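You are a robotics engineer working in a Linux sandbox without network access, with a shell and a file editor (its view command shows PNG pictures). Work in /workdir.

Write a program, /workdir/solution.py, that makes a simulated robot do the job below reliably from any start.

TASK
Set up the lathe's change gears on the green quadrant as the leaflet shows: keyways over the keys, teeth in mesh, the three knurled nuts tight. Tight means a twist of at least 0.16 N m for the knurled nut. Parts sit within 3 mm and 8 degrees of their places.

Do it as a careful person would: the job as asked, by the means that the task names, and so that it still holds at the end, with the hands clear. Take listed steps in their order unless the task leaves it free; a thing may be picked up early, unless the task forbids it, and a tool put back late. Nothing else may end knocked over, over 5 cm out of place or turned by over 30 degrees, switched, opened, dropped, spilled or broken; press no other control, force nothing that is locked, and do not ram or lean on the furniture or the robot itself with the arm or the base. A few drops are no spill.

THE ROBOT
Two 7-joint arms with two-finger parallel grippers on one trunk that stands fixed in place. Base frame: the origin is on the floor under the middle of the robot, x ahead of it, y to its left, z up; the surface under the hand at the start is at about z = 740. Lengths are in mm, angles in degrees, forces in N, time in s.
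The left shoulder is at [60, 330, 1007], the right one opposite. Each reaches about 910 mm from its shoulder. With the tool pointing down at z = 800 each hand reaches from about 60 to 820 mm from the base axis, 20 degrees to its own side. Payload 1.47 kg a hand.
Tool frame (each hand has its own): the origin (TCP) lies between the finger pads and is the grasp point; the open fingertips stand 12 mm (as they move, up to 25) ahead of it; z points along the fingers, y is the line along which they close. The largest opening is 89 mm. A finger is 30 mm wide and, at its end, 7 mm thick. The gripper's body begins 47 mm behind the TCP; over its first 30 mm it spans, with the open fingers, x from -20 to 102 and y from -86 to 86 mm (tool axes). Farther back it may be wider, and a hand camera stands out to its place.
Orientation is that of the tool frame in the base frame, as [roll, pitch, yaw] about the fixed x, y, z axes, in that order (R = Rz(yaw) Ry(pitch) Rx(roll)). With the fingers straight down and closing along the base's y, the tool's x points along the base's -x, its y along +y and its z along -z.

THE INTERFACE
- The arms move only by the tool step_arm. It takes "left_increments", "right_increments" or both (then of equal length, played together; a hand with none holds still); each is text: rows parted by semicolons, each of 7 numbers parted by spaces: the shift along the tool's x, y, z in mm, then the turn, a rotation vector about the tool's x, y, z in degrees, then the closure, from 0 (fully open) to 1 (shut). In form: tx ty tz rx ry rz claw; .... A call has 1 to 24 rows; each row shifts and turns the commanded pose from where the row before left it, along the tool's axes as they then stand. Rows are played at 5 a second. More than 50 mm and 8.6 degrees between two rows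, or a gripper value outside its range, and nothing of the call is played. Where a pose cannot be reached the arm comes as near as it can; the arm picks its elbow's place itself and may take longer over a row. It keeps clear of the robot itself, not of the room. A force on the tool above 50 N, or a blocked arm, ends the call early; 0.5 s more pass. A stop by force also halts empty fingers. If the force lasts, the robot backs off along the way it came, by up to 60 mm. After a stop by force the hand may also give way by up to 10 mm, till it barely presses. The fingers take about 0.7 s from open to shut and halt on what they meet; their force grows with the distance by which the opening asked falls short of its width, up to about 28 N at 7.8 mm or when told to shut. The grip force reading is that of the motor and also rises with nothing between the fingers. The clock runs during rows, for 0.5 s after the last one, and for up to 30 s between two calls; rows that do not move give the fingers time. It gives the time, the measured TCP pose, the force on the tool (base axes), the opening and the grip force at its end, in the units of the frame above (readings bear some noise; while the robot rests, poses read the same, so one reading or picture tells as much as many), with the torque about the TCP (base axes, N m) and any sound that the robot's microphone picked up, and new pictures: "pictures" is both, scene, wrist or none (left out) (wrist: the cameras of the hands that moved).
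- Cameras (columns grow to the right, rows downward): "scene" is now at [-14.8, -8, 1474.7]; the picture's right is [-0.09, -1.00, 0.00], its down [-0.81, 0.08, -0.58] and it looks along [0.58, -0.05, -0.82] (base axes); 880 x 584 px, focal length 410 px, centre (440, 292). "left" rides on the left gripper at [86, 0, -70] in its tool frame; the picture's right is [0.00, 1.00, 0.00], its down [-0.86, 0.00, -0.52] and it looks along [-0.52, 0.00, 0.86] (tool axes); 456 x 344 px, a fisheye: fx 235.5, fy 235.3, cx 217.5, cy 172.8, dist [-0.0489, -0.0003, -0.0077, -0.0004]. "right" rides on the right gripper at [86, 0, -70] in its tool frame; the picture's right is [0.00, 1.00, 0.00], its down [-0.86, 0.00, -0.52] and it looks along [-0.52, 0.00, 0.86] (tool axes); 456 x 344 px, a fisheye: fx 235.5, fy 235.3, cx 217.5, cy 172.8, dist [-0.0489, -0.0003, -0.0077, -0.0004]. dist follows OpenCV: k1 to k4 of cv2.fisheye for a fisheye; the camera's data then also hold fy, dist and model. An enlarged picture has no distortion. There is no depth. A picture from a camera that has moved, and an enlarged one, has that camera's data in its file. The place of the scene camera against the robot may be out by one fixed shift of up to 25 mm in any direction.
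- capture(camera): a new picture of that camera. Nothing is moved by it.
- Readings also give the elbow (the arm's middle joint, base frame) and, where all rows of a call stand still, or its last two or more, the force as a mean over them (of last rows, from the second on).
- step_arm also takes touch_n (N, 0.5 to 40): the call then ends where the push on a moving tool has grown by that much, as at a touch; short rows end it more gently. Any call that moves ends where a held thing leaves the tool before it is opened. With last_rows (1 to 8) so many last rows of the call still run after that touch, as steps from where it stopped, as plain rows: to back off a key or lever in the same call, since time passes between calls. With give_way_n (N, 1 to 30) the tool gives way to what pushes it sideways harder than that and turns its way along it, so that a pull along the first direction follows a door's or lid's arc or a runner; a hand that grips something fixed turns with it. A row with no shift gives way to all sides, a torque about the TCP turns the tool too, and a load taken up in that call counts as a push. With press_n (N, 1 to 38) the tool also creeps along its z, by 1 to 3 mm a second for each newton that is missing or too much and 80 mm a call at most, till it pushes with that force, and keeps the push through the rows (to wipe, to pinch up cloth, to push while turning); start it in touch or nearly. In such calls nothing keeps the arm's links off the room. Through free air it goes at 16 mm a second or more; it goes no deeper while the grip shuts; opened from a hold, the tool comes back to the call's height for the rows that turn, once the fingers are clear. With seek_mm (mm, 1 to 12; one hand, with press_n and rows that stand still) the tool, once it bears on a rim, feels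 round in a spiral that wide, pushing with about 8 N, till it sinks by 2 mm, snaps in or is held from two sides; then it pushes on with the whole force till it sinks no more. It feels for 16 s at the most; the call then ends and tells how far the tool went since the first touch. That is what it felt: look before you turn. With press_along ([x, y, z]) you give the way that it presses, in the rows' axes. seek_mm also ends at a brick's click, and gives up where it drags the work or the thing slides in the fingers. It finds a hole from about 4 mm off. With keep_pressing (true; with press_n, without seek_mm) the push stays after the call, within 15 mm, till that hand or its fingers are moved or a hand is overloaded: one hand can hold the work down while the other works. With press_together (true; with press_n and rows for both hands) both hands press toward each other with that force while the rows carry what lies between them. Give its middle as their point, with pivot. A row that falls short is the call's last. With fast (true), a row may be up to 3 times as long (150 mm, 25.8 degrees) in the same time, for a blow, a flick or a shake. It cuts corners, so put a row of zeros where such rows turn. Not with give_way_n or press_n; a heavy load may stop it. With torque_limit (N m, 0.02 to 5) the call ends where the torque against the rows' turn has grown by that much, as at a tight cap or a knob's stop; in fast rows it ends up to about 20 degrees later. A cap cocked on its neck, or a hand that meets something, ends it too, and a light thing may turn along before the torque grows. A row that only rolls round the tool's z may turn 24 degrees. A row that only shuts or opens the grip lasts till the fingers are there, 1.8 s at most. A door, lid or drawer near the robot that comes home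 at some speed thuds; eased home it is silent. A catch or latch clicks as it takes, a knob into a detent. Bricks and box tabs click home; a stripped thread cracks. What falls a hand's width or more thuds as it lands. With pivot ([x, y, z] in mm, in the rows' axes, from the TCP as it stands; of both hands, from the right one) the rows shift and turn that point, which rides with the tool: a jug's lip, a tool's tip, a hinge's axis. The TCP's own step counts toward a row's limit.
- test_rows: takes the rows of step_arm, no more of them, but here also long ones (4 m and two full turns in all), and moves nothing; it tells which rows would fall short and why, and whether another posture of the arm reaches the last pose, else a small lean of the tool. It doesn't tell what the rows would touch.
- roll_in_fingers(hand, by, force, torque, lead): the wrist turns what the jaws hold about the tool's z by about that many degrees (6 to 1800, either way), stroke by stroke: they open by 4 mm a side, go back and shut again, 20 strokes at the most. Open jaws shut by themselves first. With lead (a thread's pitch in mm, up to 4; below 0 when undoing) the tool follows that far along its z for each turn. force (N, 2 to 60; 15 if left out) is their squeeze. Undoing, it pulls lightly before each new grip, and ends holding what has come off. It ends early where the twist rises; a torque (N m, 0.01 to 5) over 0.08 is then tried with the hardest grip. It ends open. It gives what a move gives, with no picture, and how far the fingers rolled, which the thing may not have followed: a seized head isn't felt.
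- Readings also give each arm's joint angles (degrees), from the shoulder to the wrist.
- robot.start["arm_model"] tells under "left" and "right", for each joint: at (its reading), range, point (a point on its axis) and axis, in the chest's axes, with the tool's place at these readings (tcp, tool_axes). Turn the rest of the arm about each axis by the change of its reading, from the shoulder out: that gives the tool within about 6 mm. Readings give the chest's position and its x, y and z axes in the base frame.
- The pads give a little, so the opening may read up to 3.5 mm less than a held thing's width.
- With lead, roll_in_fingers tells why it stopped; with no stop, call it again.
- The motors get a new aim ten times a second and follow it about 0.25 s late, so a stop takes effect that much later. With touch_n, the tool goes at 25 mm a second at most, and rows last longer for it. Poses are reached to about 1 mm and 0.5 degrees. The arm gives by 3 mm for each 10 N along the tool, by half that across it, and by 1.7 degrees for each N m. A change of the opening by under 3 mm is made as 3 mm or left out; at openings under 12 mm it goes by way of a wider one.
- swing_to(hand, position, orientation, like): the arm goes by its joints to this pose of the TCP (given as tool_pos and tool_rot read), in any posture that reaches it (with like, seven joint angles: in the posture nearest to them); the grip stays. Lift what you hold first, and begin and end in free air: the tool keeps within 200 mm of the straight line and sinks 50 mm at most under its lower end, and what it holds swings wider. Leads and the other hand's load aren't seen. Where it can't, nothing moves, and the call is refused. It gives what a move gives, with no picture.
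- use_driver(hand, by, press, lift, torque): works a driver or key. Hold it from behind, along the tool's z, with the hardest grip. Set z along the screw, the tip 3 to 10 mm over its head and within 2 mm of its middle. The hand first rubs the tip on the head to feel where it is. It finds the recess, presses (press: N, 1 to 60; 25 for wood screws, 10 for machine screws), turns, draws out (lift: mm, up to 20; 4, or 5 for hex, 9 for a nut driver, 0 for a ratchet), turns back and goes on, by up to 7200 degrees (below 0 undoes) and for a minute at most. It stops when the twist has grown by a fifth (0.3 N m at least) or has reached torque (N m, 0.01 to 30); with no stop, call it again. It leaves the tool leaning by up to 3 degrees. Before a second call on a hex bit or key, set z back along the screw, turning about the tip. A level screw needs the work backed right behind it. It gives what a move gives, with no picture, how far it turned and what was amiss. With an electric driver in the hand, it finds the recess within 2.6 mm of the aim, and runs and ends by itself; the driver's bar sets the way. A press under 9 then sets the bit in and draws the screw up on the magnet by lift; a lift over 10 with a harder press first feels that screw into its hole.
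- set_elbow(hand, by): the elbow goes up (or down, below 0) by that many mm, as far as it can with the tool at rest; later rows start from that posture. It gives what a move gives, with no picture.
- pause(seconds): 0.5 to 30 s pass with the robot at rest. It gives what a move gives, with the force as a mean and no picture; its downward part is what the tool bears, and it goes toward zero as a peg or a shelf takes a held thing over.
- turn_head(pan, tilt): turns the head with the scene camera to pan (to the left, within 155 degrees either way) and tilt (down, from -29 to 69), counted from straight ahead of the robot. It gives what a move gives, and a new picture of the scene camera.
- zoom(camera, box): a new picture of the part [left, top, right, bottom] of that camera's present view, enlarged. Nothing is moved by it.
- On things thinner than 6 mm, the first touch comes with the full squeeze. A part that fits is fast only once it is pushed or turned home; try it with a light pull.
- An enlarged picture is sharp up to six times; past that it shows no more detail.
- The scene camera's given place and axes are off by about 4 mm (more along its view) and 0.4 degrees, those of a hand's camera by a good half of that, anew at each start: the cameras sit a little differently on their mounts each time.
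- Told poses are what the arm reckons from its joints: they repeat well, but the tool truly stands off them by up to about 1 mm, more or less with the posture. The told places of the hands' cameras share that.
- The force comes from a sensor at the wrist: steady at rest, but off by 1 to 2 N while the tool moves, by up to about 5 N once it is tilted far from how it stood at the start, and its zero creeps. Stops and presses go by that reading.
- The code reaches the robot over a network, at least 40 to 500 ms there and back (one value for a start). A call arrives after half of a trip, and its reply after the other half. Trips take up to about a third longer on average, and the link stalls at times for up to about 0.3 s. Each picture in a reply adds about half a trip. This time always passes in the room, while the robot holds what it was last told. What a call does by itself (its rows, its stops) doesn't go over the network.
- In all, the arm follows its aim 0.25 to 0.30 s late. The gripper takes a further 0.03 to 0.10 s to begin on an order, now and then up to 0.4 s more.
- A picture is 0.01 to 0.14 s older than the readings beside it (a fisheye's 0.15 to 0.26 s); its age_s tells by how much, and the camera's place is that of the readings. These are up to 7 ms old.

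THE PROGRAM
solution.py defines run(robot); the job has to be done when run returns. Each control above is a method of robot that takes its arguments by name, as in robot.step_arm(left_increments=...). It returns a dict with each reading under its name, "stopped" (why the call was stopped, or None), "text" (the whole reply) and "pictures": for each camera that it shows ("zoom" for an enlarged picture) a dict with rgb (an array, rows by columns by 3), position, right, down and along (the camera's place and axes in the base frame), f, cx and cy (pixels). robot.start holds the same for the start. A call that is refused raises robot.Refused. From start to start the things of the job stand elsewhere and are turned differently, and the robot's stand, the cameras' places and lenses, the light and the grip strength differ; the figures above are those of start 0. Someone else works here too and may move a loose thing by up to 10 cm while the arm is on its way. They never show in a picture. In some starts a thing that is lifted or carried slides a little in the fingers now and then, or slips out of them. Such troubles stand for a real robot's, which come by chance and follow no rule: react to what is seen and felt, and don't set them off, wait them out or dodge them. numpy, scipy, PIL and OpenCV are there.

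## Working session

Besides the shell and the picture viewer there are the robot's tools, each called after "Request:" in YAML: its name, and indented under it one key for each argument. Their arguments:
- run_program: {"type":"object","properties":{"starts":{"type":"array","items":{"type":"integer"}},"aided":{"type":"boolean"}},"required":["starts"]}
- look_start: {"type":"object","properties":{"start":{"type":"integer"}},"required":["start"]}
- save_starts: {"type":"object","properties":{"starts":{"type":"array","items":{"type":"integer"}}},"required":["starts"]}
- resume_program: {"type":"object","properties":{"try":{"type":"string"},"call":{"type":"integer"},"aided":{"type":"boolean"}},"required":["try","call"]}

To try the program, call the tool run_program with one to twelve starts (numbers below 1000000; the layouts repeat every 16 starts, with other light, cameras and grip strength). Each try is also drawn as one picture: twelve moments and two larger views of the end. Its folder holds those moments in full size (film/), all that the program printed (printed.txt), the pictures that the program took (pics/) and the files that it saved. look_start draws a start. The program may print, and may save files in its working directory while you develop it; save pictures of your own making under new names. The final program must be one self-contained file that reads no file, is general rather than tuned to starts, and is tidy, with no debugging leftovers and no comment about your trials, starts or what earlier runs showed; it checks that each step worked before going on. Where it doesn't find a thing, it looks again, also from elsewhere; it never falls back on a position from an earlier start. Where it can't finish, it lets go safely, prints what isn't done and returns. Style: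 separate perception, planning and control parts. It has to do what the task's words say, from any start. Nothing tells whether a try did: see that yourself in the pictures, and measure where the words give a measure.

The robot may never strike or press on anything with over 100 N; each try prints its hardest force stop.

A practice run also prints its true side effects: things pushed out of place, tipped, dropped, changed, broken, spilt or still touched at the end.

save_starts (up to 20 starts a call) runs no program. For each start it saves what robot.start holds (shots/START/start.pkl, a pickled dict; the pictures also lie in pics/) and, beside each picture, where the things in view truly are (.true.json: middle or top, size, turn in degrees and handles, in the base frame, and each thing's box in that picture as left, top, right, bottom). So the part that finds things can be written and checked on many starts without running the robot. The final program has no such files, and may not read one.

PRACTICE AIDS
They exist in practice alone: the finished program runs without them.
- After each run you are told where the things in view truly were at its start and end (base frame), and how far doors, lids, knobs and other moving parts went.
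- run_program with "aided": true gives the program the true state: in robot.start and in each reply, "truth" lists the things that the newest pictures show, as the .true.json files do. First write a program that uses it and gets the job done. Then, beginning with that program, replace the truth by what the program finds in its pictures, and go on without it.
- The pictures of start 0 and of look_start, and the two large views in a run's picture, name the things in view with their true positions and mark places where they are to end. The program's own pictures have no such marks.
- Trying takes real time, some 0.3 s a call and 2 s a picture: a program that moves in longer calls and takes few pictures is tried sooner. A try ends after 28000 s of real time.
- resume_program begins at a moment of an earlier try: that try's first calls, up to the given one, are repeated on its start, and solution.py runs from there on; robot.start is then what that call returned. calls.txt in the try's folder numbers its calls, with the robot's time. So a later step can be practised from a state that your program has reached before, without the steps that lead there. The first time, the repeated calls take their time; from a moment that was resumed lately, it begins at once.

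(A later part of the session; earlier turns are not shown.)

```bash
cd /workdir; cat src/a_head.py src/b_measures.py src/f_bench.py src/g_close.py
```

```text
"""Sets up the lathe's change gears on the quadrant, as the leaflet shows.

The file has five parts: measures, geometry, perception, planning and control.
Lengths are in mm, angles in degrees, forces in N; places are in the robot's base frame.
"""
import itertools
import math
from collections import Counter
from contextlib import suppress
from dataclasses import dataclass, field
from functools import cached_property, lru_cache, partial

import cv2
import numpy as np
from scipy import ndimage, optimize
from scipy.spatial.transform import Rotation

# ======================================================================================================
# Measures of the kit and of the robot
# ======================================================================================================

TABLE, BOARD_TOP, PEG_SEAT, QUADRANT_TOP, STUD_TOP = 740.0, 754.0, 761.0, 768.0, 800.0

# The board's own frame: the origin in the middle of its top, x to the front, y toward the FEED end.
BOARD_HALF = (100.0, 255.0)
QUADRANT_MIDDLE, QUADRANT_HALF, FRAME_HALF = (25.0, 0.0), (24.0, 85.0), (34.0, 95.0)
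STUD_SPOTS = ((25.0, -43.2), (25.0, 0.0), (25.0, 44.3))
WASHER_SPOT = (25.0, -74.0)
GEAR_PEGS = ((-40, -205), (-45, -115), (-62, -35), (-62, 35), (-45, 125), (-40, 205))
SMALL_PEGS = ((55, -225), (55, -173), (55, -121), (55, 122), (55, 176), (55, 230))
LEAFLET_SLOPE, LEAFLET_HEIGHT = 2.1, 270.0
WOOD_COLOUR, TABLE_COLOUR = (200, 168, 118), (98, 121, 100)

DRAWN_KEYS = (0.0, 0.0, 7.5)  # how far the leaflet turns each key from the front, so that the teeth mesh
KEY_TOLERANCE = 8.0
THREAD_PITCH, TIGHTENING_TORQUE = 1.25, 0.24  # N m: half as much again as the twist that counts as tight

FULL_OPENING, FINGER_HALF_WIDTH = 88.8, 15.0


def fingertip(opening):
    """How far the fingertips stand ahead of the tool's origin."""
    return float(np.interp(opening, [0, 18, 31, 44, 62, FULL_OPENING], [24.0, 24.9, 24.7, 23.5, 20.5, 12.2]))



# ======================================================================================================
# Perception: the bench
# ======================================================================================================

MAP_CORNER, MAP_SIZE = np.array([120, -680]), (900, 1280)  # maps have a cell a millimetre, rows along x
MAP_CELLS = np.stack(np.indices(MAP_SIZE, np.float32), -1) + MAP_CORNER.astype(np.float32)
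LEAST_SCORE, SURVEY_DOUBT = 0.2, 3.0
CLUTTER_HEIGHT = 200.0  # taken for whatever else lies on the table


def cell(points):
    index = np.rint(np.asarray(points)[..., :2] - MAP_CORNER).astype(int)
    return np.clip(index[..., 0], 0, MAP_SIZE[0] - 1), np.clip(index[..., 1], 0, MAP_SIZE[1] - 1)


def raise_to(heights, points):
    """Raises the map under these points' hull to the highest of them."""
    outline = np.c_[cell(points)[::-1]].astype(np.int32)
    left, top, width, height = cv2.boundingRect(outline)
    patch = cv2.fillConvexPoly(np.zeros((height, width), np.float32), cv2.convexHull(outline - np.int32([left, top])),
                               float(points[:, 2].max()))
    window = heights[top:top + height, left:left + width]
    np.maximum(window, patch, out=window)


def over_map(measure, z):
    """Measures the middle of each cell at height z; in strips, to spare memory."""
    strips = (np.dstack([cells, np.full(cells.shape[:2], z)]) for cells in np.array_split(MAP_CELLS, 18))
    return np.concatenate([measure(points).astype(np.float32) for points in strips])


def orthophoto(view, z):
    """The picture laid onto the map at height z, and which cells it shows."""
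    pixels = over_map(view.project, z)
    return view.sample(pixels).astype(np.float32), view.inside(pixels)


def greenish(rgb):
    return (rgb[..., 1] > 1.06 * rgb[..., 0]) & (rgb[..., 1] > 0.97 * rgb[..., 2]) & (rgb[..., 1] > 30)


def opened(mask, size):
    return cv2.morphologyEx(mask.astype(np.uint8), cv2.MORPH_OPEN, np.ones((size, size), np.uint8))


def closed(mask, size):
    return cv2.morphologyEx(mask.astype(np.uint8), cv2.MORPH_CLOSE, np.ones((size, size), np.uint8))


def patches(mask, least, most=math.inf):
    """The mask's connected patches with an area in that range, largest first."""
    count, labels, stats, _ = cv2.connectedComponentsWithStats(mask.astype(np.uint8))
    areas = stats[:, cv2.CC_STAT_AREA]
    return [labels == k for k in sorted(range(1, count), key=lambda k: -areas[k]) if least < areas[k] < most]


def fit_board(view, guess):
    """The board's pose as that camera has it; its height shows the camera's error."""
    near = view.around(guess.p, 380)
    for start in (7, 3, 1):
        fit = refine(BOARD_SHAPE, guess, [near], (30, 30, 30, 0.2, 0.2, 5), start=start)
        guess = fit.pose
    return fit


def find_board(view):
    """Finds the board by the green quadrant on it; None if the picture doesn't show it."""
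    rgb, shown = orthophoto(view, QUADRANT_TOP - 5)
    fits = []
    for patch in patches(opened(closed(greenish(rgb) & shown, 3), 7), 4000, 16000):
        middle, sides, angle = cv2.minAreaRect(np.argwhere(patch).astype(np.float32))
        if 140 < max(sides) < 200:
            across = angle + (90 if sides[0] > sides[1] else 0)
            for heading in (across, across + 180):
                origin = np.r_[middle + MAP_CORNER, BOARD_TOP] - QUADRANT_MIDDLE[0] * level(heading)
                fits.append(fit_board(view, Pose(origin, turn(Z, heading))))
    best = max(fits, key=lambda fit: fit.quality, default=None)
    return best.pose if best and best.quality > 0.3 else None


class Bench:
    """What stands where on the table."""

    def __init__(self, board):
        self.place_board(board)
        self.done = []       # the steps whose parts sit right on their studs
        self.mounted = None  # the part that is on its stud, but not yet found to sit right
        self.loose = []      # the other parts
        self.table = np.ones(MAP_SIZE, bool)
        self.leaflet = self.clutter = np.zeros(MAP_SIZE, np.float32)

    def place_board(self, board):
        """A stud's pose is at its foot, and turns with the key of its bush."""
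        self.board = board
        self.studs = [board @ Pose(np.r_[spot, QUADRANT_TOP - BOARD_TOP]) for spot in STUD_SPOTS]

    def place_stud(self, index, pose):
        """Notes where a stud was seen; the quadrant has play in its frame, and the others move with it."""
        self.studs = [stud.shifted(pose.p - self.studs[index].p) for stud in self.studs]
        self.studs[index] = pose

    def complete(self, step):
        """Notes that the mounted part sits as that step wants it."""
        pose, self.mounted = self.mounted.pose, None
        heading = self.studs[step.stud].heading if step.kind is NUT else pose.heading
        self.place_stud(step.stud, Pose(np.r_[pose.p[:2], QUADRANT_TOP], turn(Z, heading)))
        self.done.append(step)

    def remove(self, part):
        """Notes that a loose part, or the mounted one, has been picked up."""
        if part is self.mounted:
            self.mounted = None
        else:
            self.loose.remove(part)

    def seat(self, step):
        return self.studs[step.stud].shifted((step.foot - QUADRANT_TOP) * Z)

    def steps_on(self, index):
        return tuple(step for step in self.done if step.stud == index)

    def stack(self, index):
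        return stack_shape(self.steps_on(index))

    def drawn_heading(self, index):
        return self.board.heading + DRAWN_KEYS[index]

    def key_error(self, index):
        return wrap(self.studs[index].heading - self.drawn_heading(index))

    def stacks(self, but=None):
        return [(self.stack(k), stud) for k, stud in enumerate(self.studs) if k != but]

    def parts(self, kind):
        return [part for part in self.loose if part.kind is kind]

    def missing(self):
        """The kinds of the parts that are neither in their places nor known to lie loose."""
        kinds = Counter(step.kind for step in STEPS if step not in self.done)
        return list((kinds - Counter(part.kind for part in self.loose)).elements())

    def is_fixture(self, part):
        """Whether what was taken for a loose part is a stud with its parts, or the quadrant's own washer."""
        places = [stud.p for stud in self.studs] + [self.board.apply(np.r_[WASHER_SPOT, 0])]
        return any(np.linalg.norm((part.middle - place)[:2]) < 13 for place in places)

    def peg_under(self, point, within=8):
        """The board's spot of the gear peg at this place, or None."""
        spot = self.board.local(point)[:2]
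        return next((np.r_[peg, 0] for peg in GEAR_PEGS if np.linalg.norm(spot - peg) < within), None)

    def floor(self, point):
        """The height of the surface that a part at this place stands on."""
        spot = self.board.local(point)[:2]
        if self.peg_under(point) is not None:
            return PEG_SEAT
        if np.all(abs(spot - QUADRANT_MIDDLE) < QUADRANT_HALF):
            return QUADRANT_TOP
        return BOARD_TOP if np.all(abs(spot) < BOARD_HALF) else TABLE

    def floors(self, point, within):
        return sorted({self.floor(p) for p in [point, *rim(within / 2, 0, point), *rim(within, 0, point)]})

    def heights(self, without=None):
        """A map of the top of everything but one part."""
        heights = TABLE + np.maximum(self.leaflet, self.clutter)
        fixed = [rectangle(BOARD_HALF), rectangle(FRAME_HALF, 8, QUADRANT_MIDDLE),
                 rectangle(QUADRANT_HALF, QUADRANT_TOP - BOARD_TOP, QUADRANT_MIDDLE), rim(10, 19, WASHER_SPOT)]
        fixed += [rim(r, z, peg) for peg in GEAR_PEGS for r, z in ((10, PEG_SEAT - BOARD_TOP), (7, 11))]
        outlines = [self.board.apply(points) for points in fixed + [rim(4.5, 8, peg) for peg in SMALL_PEGS]]
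        outlines += [stud.apply(rim(5, STUD_SHAPE.height)) for stud in self.studs]
        for part in self.loose + [self.mounted] + [Part(step.kind, self.seat(step)) for step in self.done]:
            if part and not (without and np.allclose(part.middle, without.middle)):
                outlines += part.outline()
        for points in outlines:
            raise_to(heights, points)
        return heights

    def balanced(self, view, z):
        """The orthophoto, with the light's colour taken out, and the cells that it shows."""
        rgb, shown = orthophoto(view, z)
        on_board = np.all(abs(over_map(self.board.local, BOARD_TOP)[..., :2]) < BOARD_HALF, -1)
        wood = on_board & shown
        known, colour = (wood, WOOD_COLOUR) if wood.sum() > 15000 else (shown & greenish(rgb), TABLE_COLOUR)
        return rgb * np.float32(colour / np.median(rgb[known], 0) if known.any() else 1), shown

    def map_table(self, view):
        """Notes the table's outline, the leaflet and whatever else stands about."""
        rgb, shown = self.balanced(view, TABLE)
        green = opened(greenish(rgb) & shown, 9)
        known = np.r_[np.argwhere(patches(green, 0)[0]), np.c_[cell(self.board.apply(rectangle(BOARD_HALF)))]]
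        outline = cv2.convexHull(known[:, ::-1].astype(np.int32))
        self.table = cv2.fillConvexPoly(np.zeros(MAP_SIZE, np.uint8), outline, 1) > 0
        spots = over_map(self.board.local, BOARD_TOP)
        self.leaflet = leaflet_heights(WHITE_GEAR.coloured(rgb) & (spots[..., 0] < -BOARD_HALF[0]), spots)
        other = self.table & (green == 0) & np.any(abs(spots[..., :2]) > np.add(BOARD_HALF, 22), -1)
        other &= ndimage.maximum_filter(self.leaflet, 15) == 0
        self.clutter = np.zeros(MAP_SIZE, np.float32)
        for patch in patches(opened(other, 41), 3000):
            patch = ndimage.binary_dilation(patch, iterations=20, mask=other)
            inward = cv2.distanceTransform(patch.astype(np.uint8), cv2.DIST_L2, 3)
            self.clutter = np.maximum(self.clutter, patch * np.minimum(50 + 3 * inward, CLUTTER_HEIGHT))


def leaflet_heights(white, spots):
    """The leaflet as a ramp that rises from the near edge of the white patch behind the board."""
    for patch in patches(opened(closed(white, 5), 5), 8000)[:1]:
        back, side = -spots[patch][:, 0], np.rint(spots[patch][:, 1] / 5) * 5
        columns = np.unique(side)
        edge = np.array([back[side == column].min() for column in columns])
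        near = edge < np.median(edge) + 30
        line = optimize.least_squares(lambda c: c[0] + c[1] * columns[near] - edge[near], [np.median(edge), 0],
                                      loss="cauchy").x
        behind = -spots[..., 0] - line[0] - line[1] * spots[..., 1]
        within = (spots[..., 1] > columns[near].min() - 15) & (spots[..., 1] < columns[near].max() + 15)
        return (within * np.clip(LEAFLET_SLOPE * (behind + 2), 0, LEAFLET_HEIGHT)).astype(np.float32)
    return np.zeros(MAP_SIZE, np.float32)


def part_turns(kind, tilts, step):
    """The ways that a part can be turned at those tilts; a gear's teeth count, a key or keyway doesn't."""
    phases = np.arange(3) * 120 / kind.teeth if kind.teeth else [0]
    counts = [max(1, round(360 * math.sin(math.radians(tilt)) / step)) for tilt in tilts]
    return [turn(Z, 360 * k / n) @ turn(Y, tilt) @ turn(Z, phase)
            for tilt, n in zip(tilts, counts) for k in range(n) for phase in phases]


def edges_of(kind):
    """Which edges tell where a part is before the place of its key is known."""
    return "all" if kind.teeth else "round"


def resting_poses(kind, view, pixel, floors, turns):
    shape = kind.shape
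    return [shape.centred(view.on_plane(pixel, z + shape.depth(rot)), rot) for z in floors for rot in turns]


def sight_part(kind, view, pixel, bench):
    """The best fit of a resting part near that pixel of a distant picture."""
    shape, turns, fits = kind.shape, part_turns(kind, kind.rests, 24), []
    near = view.around(view.on_plane(pixel, BOARD_TOP), shape.radius + 30)
    for z in (PEG_SEAT, QUADRANT_TOP, BOARD_TOP, TABLE)[not kind.is_ring:]:
        if z in bench.floors(view.on_plane(pixel, z + shape.height / 2), 10):
            poses = resting_poses(kind, view, pixel, [z], turns)
            for pose in search(shape, poses, near, 8 + 0.3 * shape.radius, edges_of(kind), 3):
                fit = refine(shape, pose, [near], (4, 4, 0.1, 4, 4, 6), edges_of(kind))
                likely = 0.5 if bench.floor(fit.pose.apply(shape.middle)) != z else 1.3 if z == PEG_SEAT else 1.0
                fits.append((likely * fit.evidence, fit))
    return max(fits, key=lambda f: f[0], default=(0, None))[1]


def colour_share(kind, rgb, pose, view):
    """How much of the part's place in the balanced orthophoto has the part's colour."""
    middle = view.on_plane(view.project(pose.apply(kind.shape.middle)), BOARD_TOP)
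    inner = 11 if kind.teeth else 3
    points = np.concatenate([rim(r, 0, middle) for r in np.linspace(inner, kind.width / 2 - 2, 4)])
    return kind.coloured(rgb[cell(points)]).mean()


def find_parts(view, bench, kinds):
    """The loose parts of those kinds that a picture of the bench shows, the surest first."""
    rgb, shown = bench.balanced(view, BOARD_TOP)
    behind = cell(over_map(lambda points: view.on_plane(view.project(points), TABLE), BOARD_TOP))
    free = bench.table & (ndimage.maximum_filter(bench.leaflet + bench.clutter, 9) == 0)
    free &= ndimage.maximum_filter(bench.leaflet, 161) < 220
    searched = (shown & free[behind]).astype(np.float32)
    taken = [bench.board.apply(np.r_[WASHER_SPOT, 16])] + [stud.p + 26 * Z for stud in bench.studs]
    taken += [bench.seat(step).apply(step.kind.shape.middle) for step in bench.done]
    for point in taken:
        cv2.circle(searched, [int(v) for v in cell(view.on_plane(view.project(point), BOARD_TOP))[::-1]], 13, 0, -1)
    found = []
    for kind in kinds:
        share = cv2.GaussianBlur(kind.coloured(rgb) * searched, (0, 0), 0.55 * kind.shape.radius)
        peaks = np.argwhere((share == ndimage.maximum_filter(share, 21)) & (share > 0.12))
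        for peak in sorted(peaks, key=lambda p: -share[tuple(p)])[:20]:
            fit = sight_part(kind, view, view.project(np.r_[peak + MAP_CORNER, BOARD_TOP]), bench)
            if fit and (bench.leaflet + bench.clutter)[cell(fit.pose.p)] < 15:
                score = fit.quality * min(1.0, 0.3 + 1.4 * colour_share(kind, rgb, fit.pose, view))
                found.append(Part(kind, fit.pose, score, SURVEY_DOUBT))
    parts = []
    for part in sorted(found, key=lambda p: -p.score):
        apart = [np.linalg.norm((part.middle - p.middle)[:2]) > 0.7 * (part.kind.shape.radius + p.kind.shape.radius)
                 for p in parts]
        if all(apart) and part.score > LEAST_SCORE and not bench.is_fixture(part):
            parts.append(part)
    return parts


# ======================================================================================================
# Perception: close views with a hand's camera
# ======================================================================================================

LEAST_QUALITY = 0.33


def fit_in_stereo(kind, views, poses, reach, others=(), keep=3):
    """Seeks the poses in each view, slides them along its ray to match the others, and gives the best fit."""
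    shape, which, fits = kind.shape, edges_of(kind), []
    for view in views:
        for pose in search(shape, poses(view), view, reach, which, keep):
            pose = refine(shape, pose, [view], (4, 4, 4, 10, 10, 6), which, others).pose
            ray = pose.apply(shape.middle) - view.camera.p
            rest = [other for other in views if other is not view]
            pose = max((pose.shifted(ray * rise / ray[2]) for rise in np.arange(-14, 26.1, 1.0)),
                       key=lambda p: assess(shape, p, rest, which, others, 0.45).evidence)
            fits.append(refine(shape, pose, views, which=which, others=others))
    return max(fits, key=lambda fit: fit.evidence, default=None)


def key_turns(shape, pose, views, others, step=3.0):
    """The pose, turned about its axis in steps; first those at which the views show the key or keyway best."""
    poses = [Pose(pose.p, pose.R @ turn(Z, angle)) for angle in np.arange(0, 360, step)]
    return sorted(poses, key=lambda p: -assess(shape, p, views, "key", others, 0.3).evidence)


def with_key(kind, pose, views, others=()):
    """The pose, turned about its axis to where the key or keyway is."""
    if kind is NUT:
        return pose
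    pose = key_turns(kind.shape, pose, views, others, 360 / (kind.teeth or 120))[0]
    return refine(kind.shape, pose, views, (1, 1, 1, 2, 2, 4), others=others, start=0.4).pose


def shows_colour(kind, pose, views):
    """Tells the red collar from the steel nut, which is as wide, in any light."""
    shape = kind.shape
    points = pose.apply(np.concatenate([rim(kind.width / 2 - 1.5, z) for z in (shape.height / 2, shape.height)]))
    red, green, _ = np.median(np.concatenate([v.sample(v.project(points)[None])[0] for v in views]), 0) + 1.0
    return kind not in (NUT, COLLAR) or (red > 1.6 * green) == (kind is COLLAR)


def inspect(kind, views, place, floors, others=(), reaches=(9, 26)):
    """The part of that kind which two close views show near the place, or None."""
    best = None
    for reach, tilts in itertools.product(reaches, ((0,), sorted({*kind.rests, 18, 36}))):
        turns = part_turns(kind, tilts, 15)
        fit = fit_in_stereo(kind, views, lambda v: resting_poses(kind, v, v.project(place), floors, turns), reach,
                            others, 2 + len(tilts))
        best = fit if fit and (not best or fit.evidence > best.evidence) else best
        if best and best.quality > 0.45 and (best.pose.tilt < 6 or len(tilts) > 1):
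            break
    if not best or best.quality < LEAST_QUALITY or not shows_colour(kind, best.pose, views):
        return None
    pose = best.pose
    if kind.is_ring and pose.tilt > 90:
        pose = pose.turned(turn(pose.R[:, 0], 180), pose.apply(kind.shape.middle))
    return Part(kind, with_key(kind, pose, views, others), best.quality)


def fit_held(held, view):
    """Where the part sits in the fingers now; part and view are in the tool's frame."""
    shape, middle, fits = held.kind.shape, held.middle, []
    starts = [held.pose.turned(turn(Y, angle), middle).shifted(slid * Z) for angle in (0, -7, 7) for slid in (0, 2.5, 5)]
    for rank, pose in enumerate(starts + search(shape, starts[::3], view, 9, keep=2)):
        fit = refine(shape, pose, [view], (0.7, 0.4, 1.2, 0.4, 3, 3))
        fits.append((fit.evidence * (0.93 if rank else 1.0), fit))
    return max(fits, key=lambda f: f[0])[1]


def fit_stack(shape, pose, views, others):
    """Where a stud with what is on it stands, and how its key is turned."""
    def settled(start, which):
        return refine(shape, start, views, (3, 3, 0.02, 0.02, 0.02, 3), which, others, start=0.6)

    starts = [pose] + search(shape, [pose], views[0], 5, grain=0.35)
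    placed = Pose(max((settled(p, "round") for p in starts), key=lambda fit: fit.evidence).pose.p, pose.R)
    under_nut = shape.height > STUD_SHAPE.height
    fits = [settled(p, "all") for p in [placed] + ([] if under_nut else key_turns(shape, placed, views, others)[:5])]
    return max(fits, key=lambda fit: fit.evidence + 2 * assess(shape, fit.pose, views, "key", others).evidence)


def fit_on_stud(step, stud, views, others):
    """The step's part as it sits on the stud, at whatever height and tilt; None if it isn't there."""
    kind, which = step.kind, edges_of(step.kind)
    poses = [Pose(np.r_[stud.p[:2], foot], stud.R @ rot)
             for foot in np.arange(step.foot, STUD_TOP + 1, 1.0) for rot in part_turns(kind, (0,), 15)]
    poses.sort(key=lambda pose: -assess(kind.shape, pose, views, which, others, 0.6).evidence)
    best = max((refine(kind.shape, pose, views, (2, 2, 2, 3, 3, 5), which, others) for pose in poses[:5]),
               key=lambda fit: fit.evidence)
    if best.quality > LEAST_QUALITY and shows_colour(kind, best.pose, views):
        return Part(kind, with_key(kind, best.pose, views, others), best.quality)
    perch = max(step.foot, STUD_TOP - 16)
    part = inspect(kind, views, np.r_[stud.p[:2], perch + 8], [perch], others, reaches=(6,))
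    return part if part and part.pose.tilt < 45 and np.linalg.norm((part.middle - stud.p)[:2]) < 7 else None


def fit_landmark(gear_part, view, reach):
    """A gear on its peg, as one view of a camera with unknown errors has it."""
    kind, pose = gear_part.kind, gear_part.pose
    poses = [Pose(pose.p + rise * Z, pose.R @ rot) for rot in part_turns(kind, (0,), 15) for rise in (-4, 0, 4)]
    fits = [refine(kind.shape, p, [view], (6, 6, 6, 1, 1, 4)) for p in search(kind.shape, poses, view, reach, "all", 3)]
    return max(fits, key=lambda fit: fit.evidence, default=Fit(pose, 0.0, 0.0))


def fit_camera(kind, sightings):
    """How a hand's camera sits off its told place, where the gear is, and by how much the sightings disagree."""
    first, marks = sightings[0][1], rim(kind.teeth, kind.shape.height)
    pitch = 360 / kind.teeth
    seen = [view.project((pose @ Pose(np.zeros(3), turn(Z, pitch * round((first.heading - pose.heading) / pitch))))
                         .apply(marks)) for view, pose in sightings]

    def unpack(x):
        return Pose(x[:3], turn_by(x[3:6])), Pose(np.r_[first.p[:2] + x[6:8], PEG_SEAT], turn(Z, first.heading + x[8]))

    def misses(x):
        error, landmark = unpack(x)
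        views = [View(v.rgb, v.camera @ error, v.f, v.centre) for v, _ in sightings]
        off = [(v.project(landmark.apply(marks)) - pixels) / v.scale(landmark.p) for v, pixels in zip(views, seen)]
        return np.r_[np.ravel(off) / 0.5, x[:3] / 3, x[3:6] / 0.25]

    found = optimize.least_squares(misses, np.zeros(9), loss="soft_l1")
    return *unpack(found.x), 0.5 * abs(found.fun[:-6]).max()


def board_through(spots, places, heading):
    """The board's pose that puts these spots of it at those places; one place leaves the heading as it is."""
    spots, places = np.array(spots), np.array(places)
    if np.linalg.norm(spots[-1] - spots[0]) > 150:
        heading = bearing(places[-1] - places[0]) - bearing(spots[-1] - spots[0])
    rot = turn(Z, heading)
    return Pose(np.r_[(places.mean(0) - rot @ spots.mean(0))[:2], BOARD_TOP], rot)
```

```bash
cd /workdir; cat src/i_room.py src/j_grasp.py
```

```text
# ======================================================================================================
# Planning: the room that a hand takes, and its routes
# ======================================================================================================

LONGEST_SWING = 260.0


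def box_points(step, x, y, z):
    """Points on a box's two x faces and on its face toward the fingertips, and the same mirrored in y."""
    ticks = [np.linspace(low, high, math.ceil((high - low) / step) + 1) for low, high in (x, y, z)]
    points = np.stack(np.meshgrid(*ticks), -1).reshape(-1, 3)
    points = points[np.isin(points[:, 0], x) | (points[:, 2] == z[1])]
    return np.r_[points, points * [1, -1, 1]]


@lru_cache(None)
def hand_points(narrow, wide):
    """Points on what the hand sweeps between two openings: on its fingers, and on the rest of it."""
    tip, inner, outer = fingertip(narrow), narrow / 2, wide / 2
    fingers = [box_points(2.5, (-FINGER_HALF_WIDTH, FINGER_HALF_WIDTH), (inner, outer + 7), (tip - 40, tip)),
               box_points(2.5, (-9, 9), (inner + 7, outer + 14.5), (tip - 45, tip - 8.5))]
    body = [((-14, 14), (inner, outer + 17), (-50, tip - 42)), ((-7, 7), (outer + 17, outer + 43), (-80, tip - 55)),
            ((-21, 21), (0, 53), (-70, -47)), ((-30, 30), (0, 54), (-115, -70)), ((-40, 40), (0, 55), (-240, -115)),
            ((70, 105), (0, 14), (-105, -63)), ((-58, -32), (0, 16), (-124, -82))]
    return np.concatenate(fingers), np.concatenate([box_points(11, *box) for box in body])


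class Room:
    """The free space over a map of heights."""

    def __init__(self, heights, balked=()):
        self.maps, self.balked = {0: heights}, balked  # balked: poses of the tool at which a grasp has failed

    def rise(self, points, margin):
        """How far the points have to rise to be over everything within the margin of them."""
        if margin not in self.maps:
            disc = cv2.getStructuringElement(cv2.MORPH_ELLIPSE, (2 * margin + 1,) * 2)
            self.maps[margin] = cv2.dilate(self.maps[0], disc)
        return float((self.maps[margin][cell(points)] - points[:, 2]).max())

    def fits(self, pose, hand, margin):
        """Whether the hand has room at that pose, and so on its way straight down to it."""
        fingers, body = hand
        return (self.rise(pose.apply(fingers), margin) < -1.4 and self.rise(pose.apply(body), 8) < -4
                and not any(np.linalg.norm(pose.p - p.p) < 4 and abs(pose.R - p.R).max() < 0.15 for p in self.balked))

    def travel_height(self, pose, points, margin=12):
        """The lowest height of the tool at which those points of it pass over everything, seen or not."""
        points = pose.apply(points)
        return pose.p[2] + max(self.rise(points, margin), BOARD_TOP + BUSH_SHAPE.height - points[:, 2].min()) + 9


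def carried_points(opening, held=None):
    fingers, body = hand_points(round(opening), round(opening))
    return np.concatenate([fingers[::5], body] + (held.outline() if held else []))


def blend(a, b, swing):
    """Poses from a to b, over which the heading changes by swing."""
    count = math.ceil(max(np.linalg.norm((b.p - a.p)[:2]) / 28, (abs(swing) + angle_between(a.axis, b.axis)) / 7.5) - 1e-4)
    return [Pose(a.p + s * (b.p - a.p),
                 turn_onto(-Z, unit(a.axis + s * (b.axis - a.axis))) @ pointing_down(a.heading + s * swing))
            for s in np.arange(1, count + 1) / count]


def plan_route(chain, joints, room, start, goal, points):
    """Poses that lead up from the start, over to the goal and down to it; None if there are none."""
    swing = wrap(goal.heading - start.heading)
    end = chain.solve(goal)
    if end is not None and abs(joints[6] - chain.roll * swing - end[6]) > 180:
        swing -= math.copysign(360, swing)
    routes = []
    for straighten, back in itertools.product((False, True), (0, 70, 140, 210)):
        near = min(start.p[0], goal.p[0]) + 40 - back if back else math.inf
        first, last = (Pose(pose.p + min(0, near - pose.p[0]) * X, pointing_down(pose.heading) if straighten else pose.R)
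                       for pose in (start, goal))
        path = [start] + blend(start, first, 0) + blend(first, last, swing) + blend(last, goal, 0)
        needed = ndimage.maximum_filter1d([room.travel_height(pose, points) for pose in path], 5)
        heights = np.minimum(np.maximum.accumulate(needed), np.maximum.accumulate(needed[::-1])[::-1])
        path = [start] + [pose.shifted(max(0, z - pose.p[2]) * Z) for pose, z in zip(path, heights)] + [goal]
        routes.append((heights.max() + 0.3 * back + 40 * straighten, path))
    return next((path for _, path in sorted(routes, key=lambda r: r[0]) if chain.along(path, joints)), None)


def plan_swings(chain, joints, room, path, points):
    """The few poses of a path, each with its joint angles, between which the joints can move evenly."""
    def clear(first, last):
        poses = [chain.forward(q)[0] for q in np.linspace(first, last, 3 + int(abs(last - first).max() / 3))]
        drops = [room.travel_height(pose, points) - pose.p[2] for pose in poses]
        return max(drops) < max(drops[0], drops[-1], 0) + 2 and np.linalg.norm(poses[-1].p - poses[0].p) < LONGEST_SWING

    stops, swings = list(zip(path, chain.along(path, joints) or [])), []
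    while stops:
        index = next(k for k in reversed(range(len(stops))) if k == 0 or clear(joints, stops[k][1]))
        swings.append(stops[index])
        joints, stops = stops[index][1], stops[index + 1:]
    return swings


def plan_looks(chain, room, points, point, spots, heading=180.0, margin=12):
    """Poses with the same axes from which the camera sees the point; spots: the point's places in the tool's frame."""
    options = itertools.product(range(-180, 180, 20), (0, -12, -24, 15, 30, 45, 58), (0, -30), (0, 30, 60))
    for swing, lean, nearer, higher in sorted(options, key=lambda o: abs(o[0]) / 4 + abs(o[1]) - o[2] / 4 + o[3] / 2):
        rot = pointing_down(heading + swing, lean)
        poses = [Pose(point - rot @ (np.array(spot) + [nearer, 0, higher]), rot) for spot in spots]
        if all(room.travel_height(pose, points, margin) <= pose.p[2] for pose in poses) and all(map(chain.reaches, poses)):
            return poses
    return None


# ======================================================================================================
# Planning: grasps, and where they lead
# ======================================================================================================

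FITS = ((4.5, 4, 0), (3.5, 2, 7), (2.5, 1, 15))  # the fingers' gap at each side, their margin, and the cost of so little
LEANS = range(-30, 67, 3)
ENTRY_FOOT = {BUSH: 768.0, NUT: 798.0}           # how far down the fingers bring a part
RELEASE_FOOT = {BUSH: 780.0, NUT: 801.5}         # how far down it has to be before they let it go
PERCH_FOOT = {BUSH: 770.0, NUT: 798.0}           # how far down it is before a push fit or the thread holds it
RING_ENTRY_FOOT, RING_RELEASE_FOOT, RING_PERCH_FOOT = 787.0, 796.0, 789.0
FLANGE_WIDTH, FLANGE_BAND, FLANGE_COST = 22.0, (0, 3), 40
LIFT = 75.0                                      # the reach that an arm needs over a grasp
KEY_PLAY, MESH_LIFT = 3.0, 11.5                  # how far a key may be out; the lift that frees a gear's teeth
LONGEST_GEAR_TURN = 50.0                         # in one grasp, so that the fingers stay clear of the next stud
FIRST_TURN = 110.0                               # how far a nut is turned before the fingers first let go of it
NUT_GRIP_HEIGHT = 801.0                          # of the fingertips: on the knurl, their backs over the next nut


@dataclass
class Grasp:
    pose: Pose    # of the tool
    held: Part    # in the tool's frame
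    width: float  # of what the pads take
    gap: float
    margin: int

    @classmethod
    def of(cls, part, rot, middle, *fit):
        """The grasp with these tool axes that has the part's middle at that place of the tool."""
        held = Part(part.kind, part.kind.shape.centred(middle, rot.T @ part.pose.R))
        return cls(Pose(part.middle - rot @ middle, rot), held, *fit)

    @property
    def opening(self):
        return self.width + 2 * self.gap

    @property
    def hand(self):
        return hand_points(self.width, self.opening)


def holds(part, rot, across, deep, width, band):
    """Of these places of the part's middle between the fingers, those where the pads take the band; and their costs."""
    shape, in_tool = part.kind.shape, rot.T @ part.pose.R
    line = np.outer(np.arange(band[0] + 0.25, band[1], 0.5) - shape.height / 2, in_tool[:, 2])
    wider = np.linalg.norm(shape.points[:, :2], axis=1) > width / 2 + 1
    proud = (shape.points[wider & (shape.subsets["round"] | part.upright)] - shape.middle) @ in_tool.T
    proud = proud[abs(proud[:, 1]) > width / 2 - 0.3]
    x, depth = (v.reshape(-1, 1) for v in np.meshgrid(across, deep))
    contact = 0.5 * ((abs(line[:, 0] + x) < FINGER_HALF_WIDTH - 2) & (line[:, 2] < depth - 1.5)).sum(1)
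    fouled = ((abs(proud[:, 0] + x) < FINGER_HALF_WIDTH + 1.5) & (proud[:, 2] < depth + 1.5)).any(1)
    good = (contact >= min(5, band[1] - band[0])) & ~fouled
    middle = line.mean(0)
    costs = 1.5 * np.maximum(13 - contact, 0) + 0.7 * abs(x[:, 0] + middle[0]) + 0.1 * depth[:, 0]
    costs += 2 * np.maximum(middle[2] + 4 - depth[:, 0], 0) * (len(line) < 10)
    return np.c_[x, 0 * x, fingertip(width) - depth][good], costs[good]


def straightened(part, within=6):
    """The part with a tilt of less than that taken out, as an error of the fit."""
    axis = math.copysign(1, part.pose.axis[2]) * Z
    if angle_between(part.pose.axis, axis) > within:
        return part
    return Part(part.kind, part.pose.turned(turn_onto(part.pose.axis, axis), part.middle))


def plan_mount(chain, room, part, seat):
    """A grasp of an upright part that can bring it to the seat, and the seat's pose for it; None if there is none."""
    part, kind, options = straightened(part), part.kind, []
    for swing in range(0, 360, 10):
        rot = pointing_down(part.pose.heading + swing if kind is not NUT else swing)
        facing = abs(wrap(swing)) / 12 if kind is BUSH else abs(wrap(swing + 90, 180)) / 12 if kind.is_ring else 0
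        if chain.reaches(Pose(part.middle + 20 * Z, rot), LIFT):
            middles, costs = holds(part, rot, range(-6, 7, 2), range(-4, 8), kind.width, kind.band)
            options += [(cost + facing + extra, rot, middle, kind.width, gap, margin)
                        for middle, cost in zip(middles, costs) for gap, margin, extra in FITS]
    refused = set()
    for _, *option in sorted(options, key=lambda o: o[0]):
        grasp = Grasp.of(part, *option)
        if round(grasp.pose.heading) not in refused and room.fits(grasp.pose, grasp.hand, grasp.margin):
            entries = entry_seats(chain, grasp.held, seat) if chain.reaches(grasp.pose, LIFT) else []
            for entry in entries:
                if room.fits(entry @ grasp.held.pose.inverse(), grasp.hand, min(grasp.margin, 2)):
                    return grasp, entry
            refused |= set() if entries else {round(grasp.pose.heading)}
    return None


def entry_seat(bench, step, heading):
    """The pose to which the fingers bring the step's part; a ring goes on a little toward the key."""
    place = bench.studs[step.stud].p + step.kind.is_ring * 0.6 * level(heading)
    return Pose(np.r_[place[:2], ENTRY_FOOT.get(step.kind, RING_ENTRY_FOOT)], turn(Z, heading))


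def entry_seats(chain, held, seat):
    """The poses that the held part may take at the seat, of those that the arm reaches."""
    def tool(pose):
        return pose @ held.pose.inverse()

    if held.kind is not NUT:
        return [seat] if all(chain.reaches(pose) for pose in (tool(seat), sight_pose(tool(seat), held))) else []
    seats = [Pose(seat.p, pointing_down(heading) @ held.pose.R) for heading in (180, 150, 120, 90, 270, 300, 330, 0, 60)]
    return [s for s in seats if chain.reaches(sight_pose(tool(s), held)) and chain.reaches(tool(s))
            and chain.roll * chain.solve(tool(s))[6] + FIRST_TURN < 165]


def sight_pose(tool, held):
    """A pose beside and over the studs from which the camera sees the stud past the held part."""
    return tool.shifted(-45 * level(tool.heading) + (STUD_TOP + 14 - (tool @ held.pose).p[2]) * Z)


def plan_astride(chain, stud, key_heading, height, opening):
    """The tool's pose with the fingertips at that height on either side of a stud, and the key between them."""
    poses = [Pose(np.r_[stud[:2], height + fingertip(opening)], pointing_down(key_heading + swing))
             for swing in (0, -15, 15, -30, 30, 180, 160, -160)]
    return next((pose for pose in poses if chain.reaches(pose, LIFT)), None)


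def turn_cost(part, tilt, staged):
    """The cost of letting the part go at that tilt; None where that gains nothing."""
    if tilt < 24:
        return 0.8 * tilt if not (part.upright and staged) else None
    if part.pose.tilt > 135 and 70 < tilt < 106:
        return 100 + abs(tilt - 88)
    return 200 if abs(tilt - part.pose.tilt) < 2 and not staged else None


@lru_cache(None)
def hand_depth(width, lean):
    """How far the leaning hand reaches below its origin, with the margins that it needs."""
    fingers, body = (-(points @ pointing_down(0, lean)[2]).min() for points in hand_points(width, width + 9))
    return max(fingers + 1.5, body + 4.5)


def release_heights(shape, in_tool, middles, width, lean):
    """The tool's heights at which a part so held is let go over the table, and how far it then falls."""
    rot = pointing_down(0, lean)
    touching = shape.depth(rot @ in_tool) - middles @ rot[2]
    heights = np.maximum(touching, hand_depth(width, lean))
    return TABLE + heights, heights - touching


def shift_options(part, rot, width, band, staged):
    """The ways of holding the part with these tool axes, each with its cost and the best lean to set it down at."""
    in_tool = rot.T @ part.pose.R
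    across, deep = (range(-12, 13, 3), range(-4, 12, 2)) if part.upright else (range(-20, 21, 2), range(-4, 16))
    middles, costs = holds(part, rot, across, deep, width, band)
    ends = np.full((len(LEANS), len(middles)), np.inf)
    for row, lean in zip(ends, LEANS):
        cost = turn_cost(part, angle_between(pointing_down(0, lean) @ in_tool[:, 2], Z), staged)
        if cost is not None and (width == part.kind.width or cost >= 100):
            falls = release_heights(part.kind.shape, in_tool, middles, width, lean)[1]
            row[falls < 2.5] = (costs + cost + 4 * falls + lean_cost(lean))[falls < 2.5]
    return [(column.min(), middle, LEANS[column.argmin()]) for middle, column in zip(middles, ends.T)
            if column.min() < np.inf]


def lean_cost(lean):
    return abs(lean) / 8 + max(0, lean - 57, -24 - lean)


def plan_shift(chain, room, part, spots, staged):
    """A grasp, and a pose that sets the part down at a free spot, as nearly upright as can be; None if there is none."""
    part, options, toward = straightened(part), [], bearing(part.pose.axis)
    grips = [(part.kind.width, part.kind.band, 0)] + [(FLANGE_WIDTH, FLANGE_BAND, FLANGE_COST)] * (part.kind is BUSH)
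    if abs(part.pose.tilt - 90) > 84:
        turns = itertools.product(range(0, 360, 15), LEANS[::2] if part.upright else LEANS)
    else:
        turns = itertools.product((toward, toward + 180), LEANS)
    for heading, lean in turns:
        rot = pointing_down(heading, lean)
        if chain.reaches(Pose(part.middle - 17 * rot[:, 2], rot), LIFT):
            options += [(cost + lean_cost(lean) + grip_cost + extra, end, rot, middle, width, gap, margin)
                        for width, band, grip_cost in grips
                        for cost, middle, end in shift_options(part, rot, width, band, staged)
                        for gap, margin, extra in FITS]
    for _, end, *option in sorted(options, key=lambda o: o[0]):
        grasp = Grasp.of(part, *option)
        if room.fits(grasp.pose, grasp.hand, grasp.margin) and chain.reaches(grasp.pose, LIFT):
            put = plan_put_down(chain, chain.solve(grasp.pose), room, grasp, spots, end, grasp.pose)
            if put:
                return grasp, put
    return None


def plan_put_down(chain, joints, room, grasp, spots, lean, start):
    """The tool's pose that sets the held part down with that lean, at the first free spot that a route leads to.

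    A part that still lies is laid crosswise, so that either arm can take it up again.
    """
    held, points = grasp.held, carried_points(grasp.width, grasp.held)
    height = release_heights(held.kind.shape, held.pose.R, held.middle, grasp.width, lean)[0]
    for spot, swing in itertools.product(spots, sorted(range(-180, 180, 15), key=abs)):
        rot = pointing_down(start.heading + swing, lean)
        pose, axis = Pose(np.r_[(spot - rot @ held.middle)[:2], height], rot), rot @ held.pose.axis
        wrist = pose.p - Chain.WRIST * pose.axis
        own_side = (wrist[1] - spot[1]) * chain.outward > -40 and wrist[0] > 200
        crosswise = abs(axis[2]) > 0.8 or 55 < abs(bearing(axis)) < 95
        if (own_side and crosswise and room.fits(pose, grasp.hand, 4) and chain.reaches(pose, LIFT)
                and plan_route(chain, joints, room, start, pose, points)):
            return pose
    return None


def free_spots(bench, room, near):
    """Free places on the table in front of the board, the nearest first."""
    spots = [np.array([bench.board.p[0] - back, y, TABLE]) for back in (195, 240, 285) for y in (-105, -35, 35, 105)]
    spots = [spot for spot in spots if bench.table[cell(rim(60, 0, spot))].all() and room.rise(spot[None], 60) < 1]
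    return sorted(spots, key=lambda spot: np.linalg.norm(spot - near))


def choose_side(chains, place, stud):
    """The arm that reaches both the place and the stud with the tool straight down; else the one nearer to the place."""
    def distance(side, point):
        return np.linalg.norm((point - chains[side].points[0])[:2])

    def reaches(side, point):
        away = bearing(point - chains[side].points[0])
        return chains[side].reaches(Pose(point + 20 * Z, pointing_down(away)), LIFT)

    both = [side for side in chains if reaches(side, place) and reaches(side, stud)]
    return min(both or chains, key=lambda side: max(distance(side, place), distance(side, stud) if both else 0))


def plan_turn(chain, room, part, heading):
    """A grasp of a part on its stud and the tool's pose that turns it to the heading, or whole teeth short of it."""
    whole = wrap(heading - part.pose.heading)
    for swing in np.arange(whole, 0, -math.copysign(360 / (part.kind.teeth or 12), whole)):
        seat = Pose(part.pose.p, turn(Z, part.pose.heading + swing))
        mount = (abs(swing) < LONGEST_GEAR_TURN or not part.kind.teeth) and plan_mount(chain, room, part, seat)
        if mount:
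            return mount[0], mount[1] @ mount[0].held.pose.inverse()
    return None


def choose_key_turn(bench, indices):
    """The step whose part is to be turned next so that those keys point as drawn, and the lift for that; or None.

    The middle stud comes first, as its gears drive the others. A push-fit gear that is a tooth out against
    its mate is lifted out of mesh for the turn, and its bush comes along.
    """
    for index in sorted(indices, key=lambda index: index != 1):
        steps, error = bench.steps_on(index), abs(bench.key_error(index))
        if error > KEY_PLAY:
            a_tooth_out = index == 0 and error > 10 and any(step.kind is IRON_GEAR for step in bench.done)
            return (steps[1], MESH_LIFT) if a_tooth_out else (steps[-1], 0.0)
    return None


def is_perched(part):
    """Whether the part sits so high or so aslant on its stud that it can be lifted off alone."""
    return part.pose.tilt > 10 or part.pose.p[2] > PERCH_FOOT.get(part.kind, RING_PERCH_FOOT)


def in_the_way(bench, places, but=None):
    """The loose part that lies nearest to one of the places, if it is near enough to hinder the fingers there."""
    def gap(part):
        return min(np.linalg.norm((part.middle - place)[:2]) for place in places) - part.kind.shape.radius

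    return min((part for part in bench.loose if part is not but and gap(part) < 45), key=gap, default=None)
```

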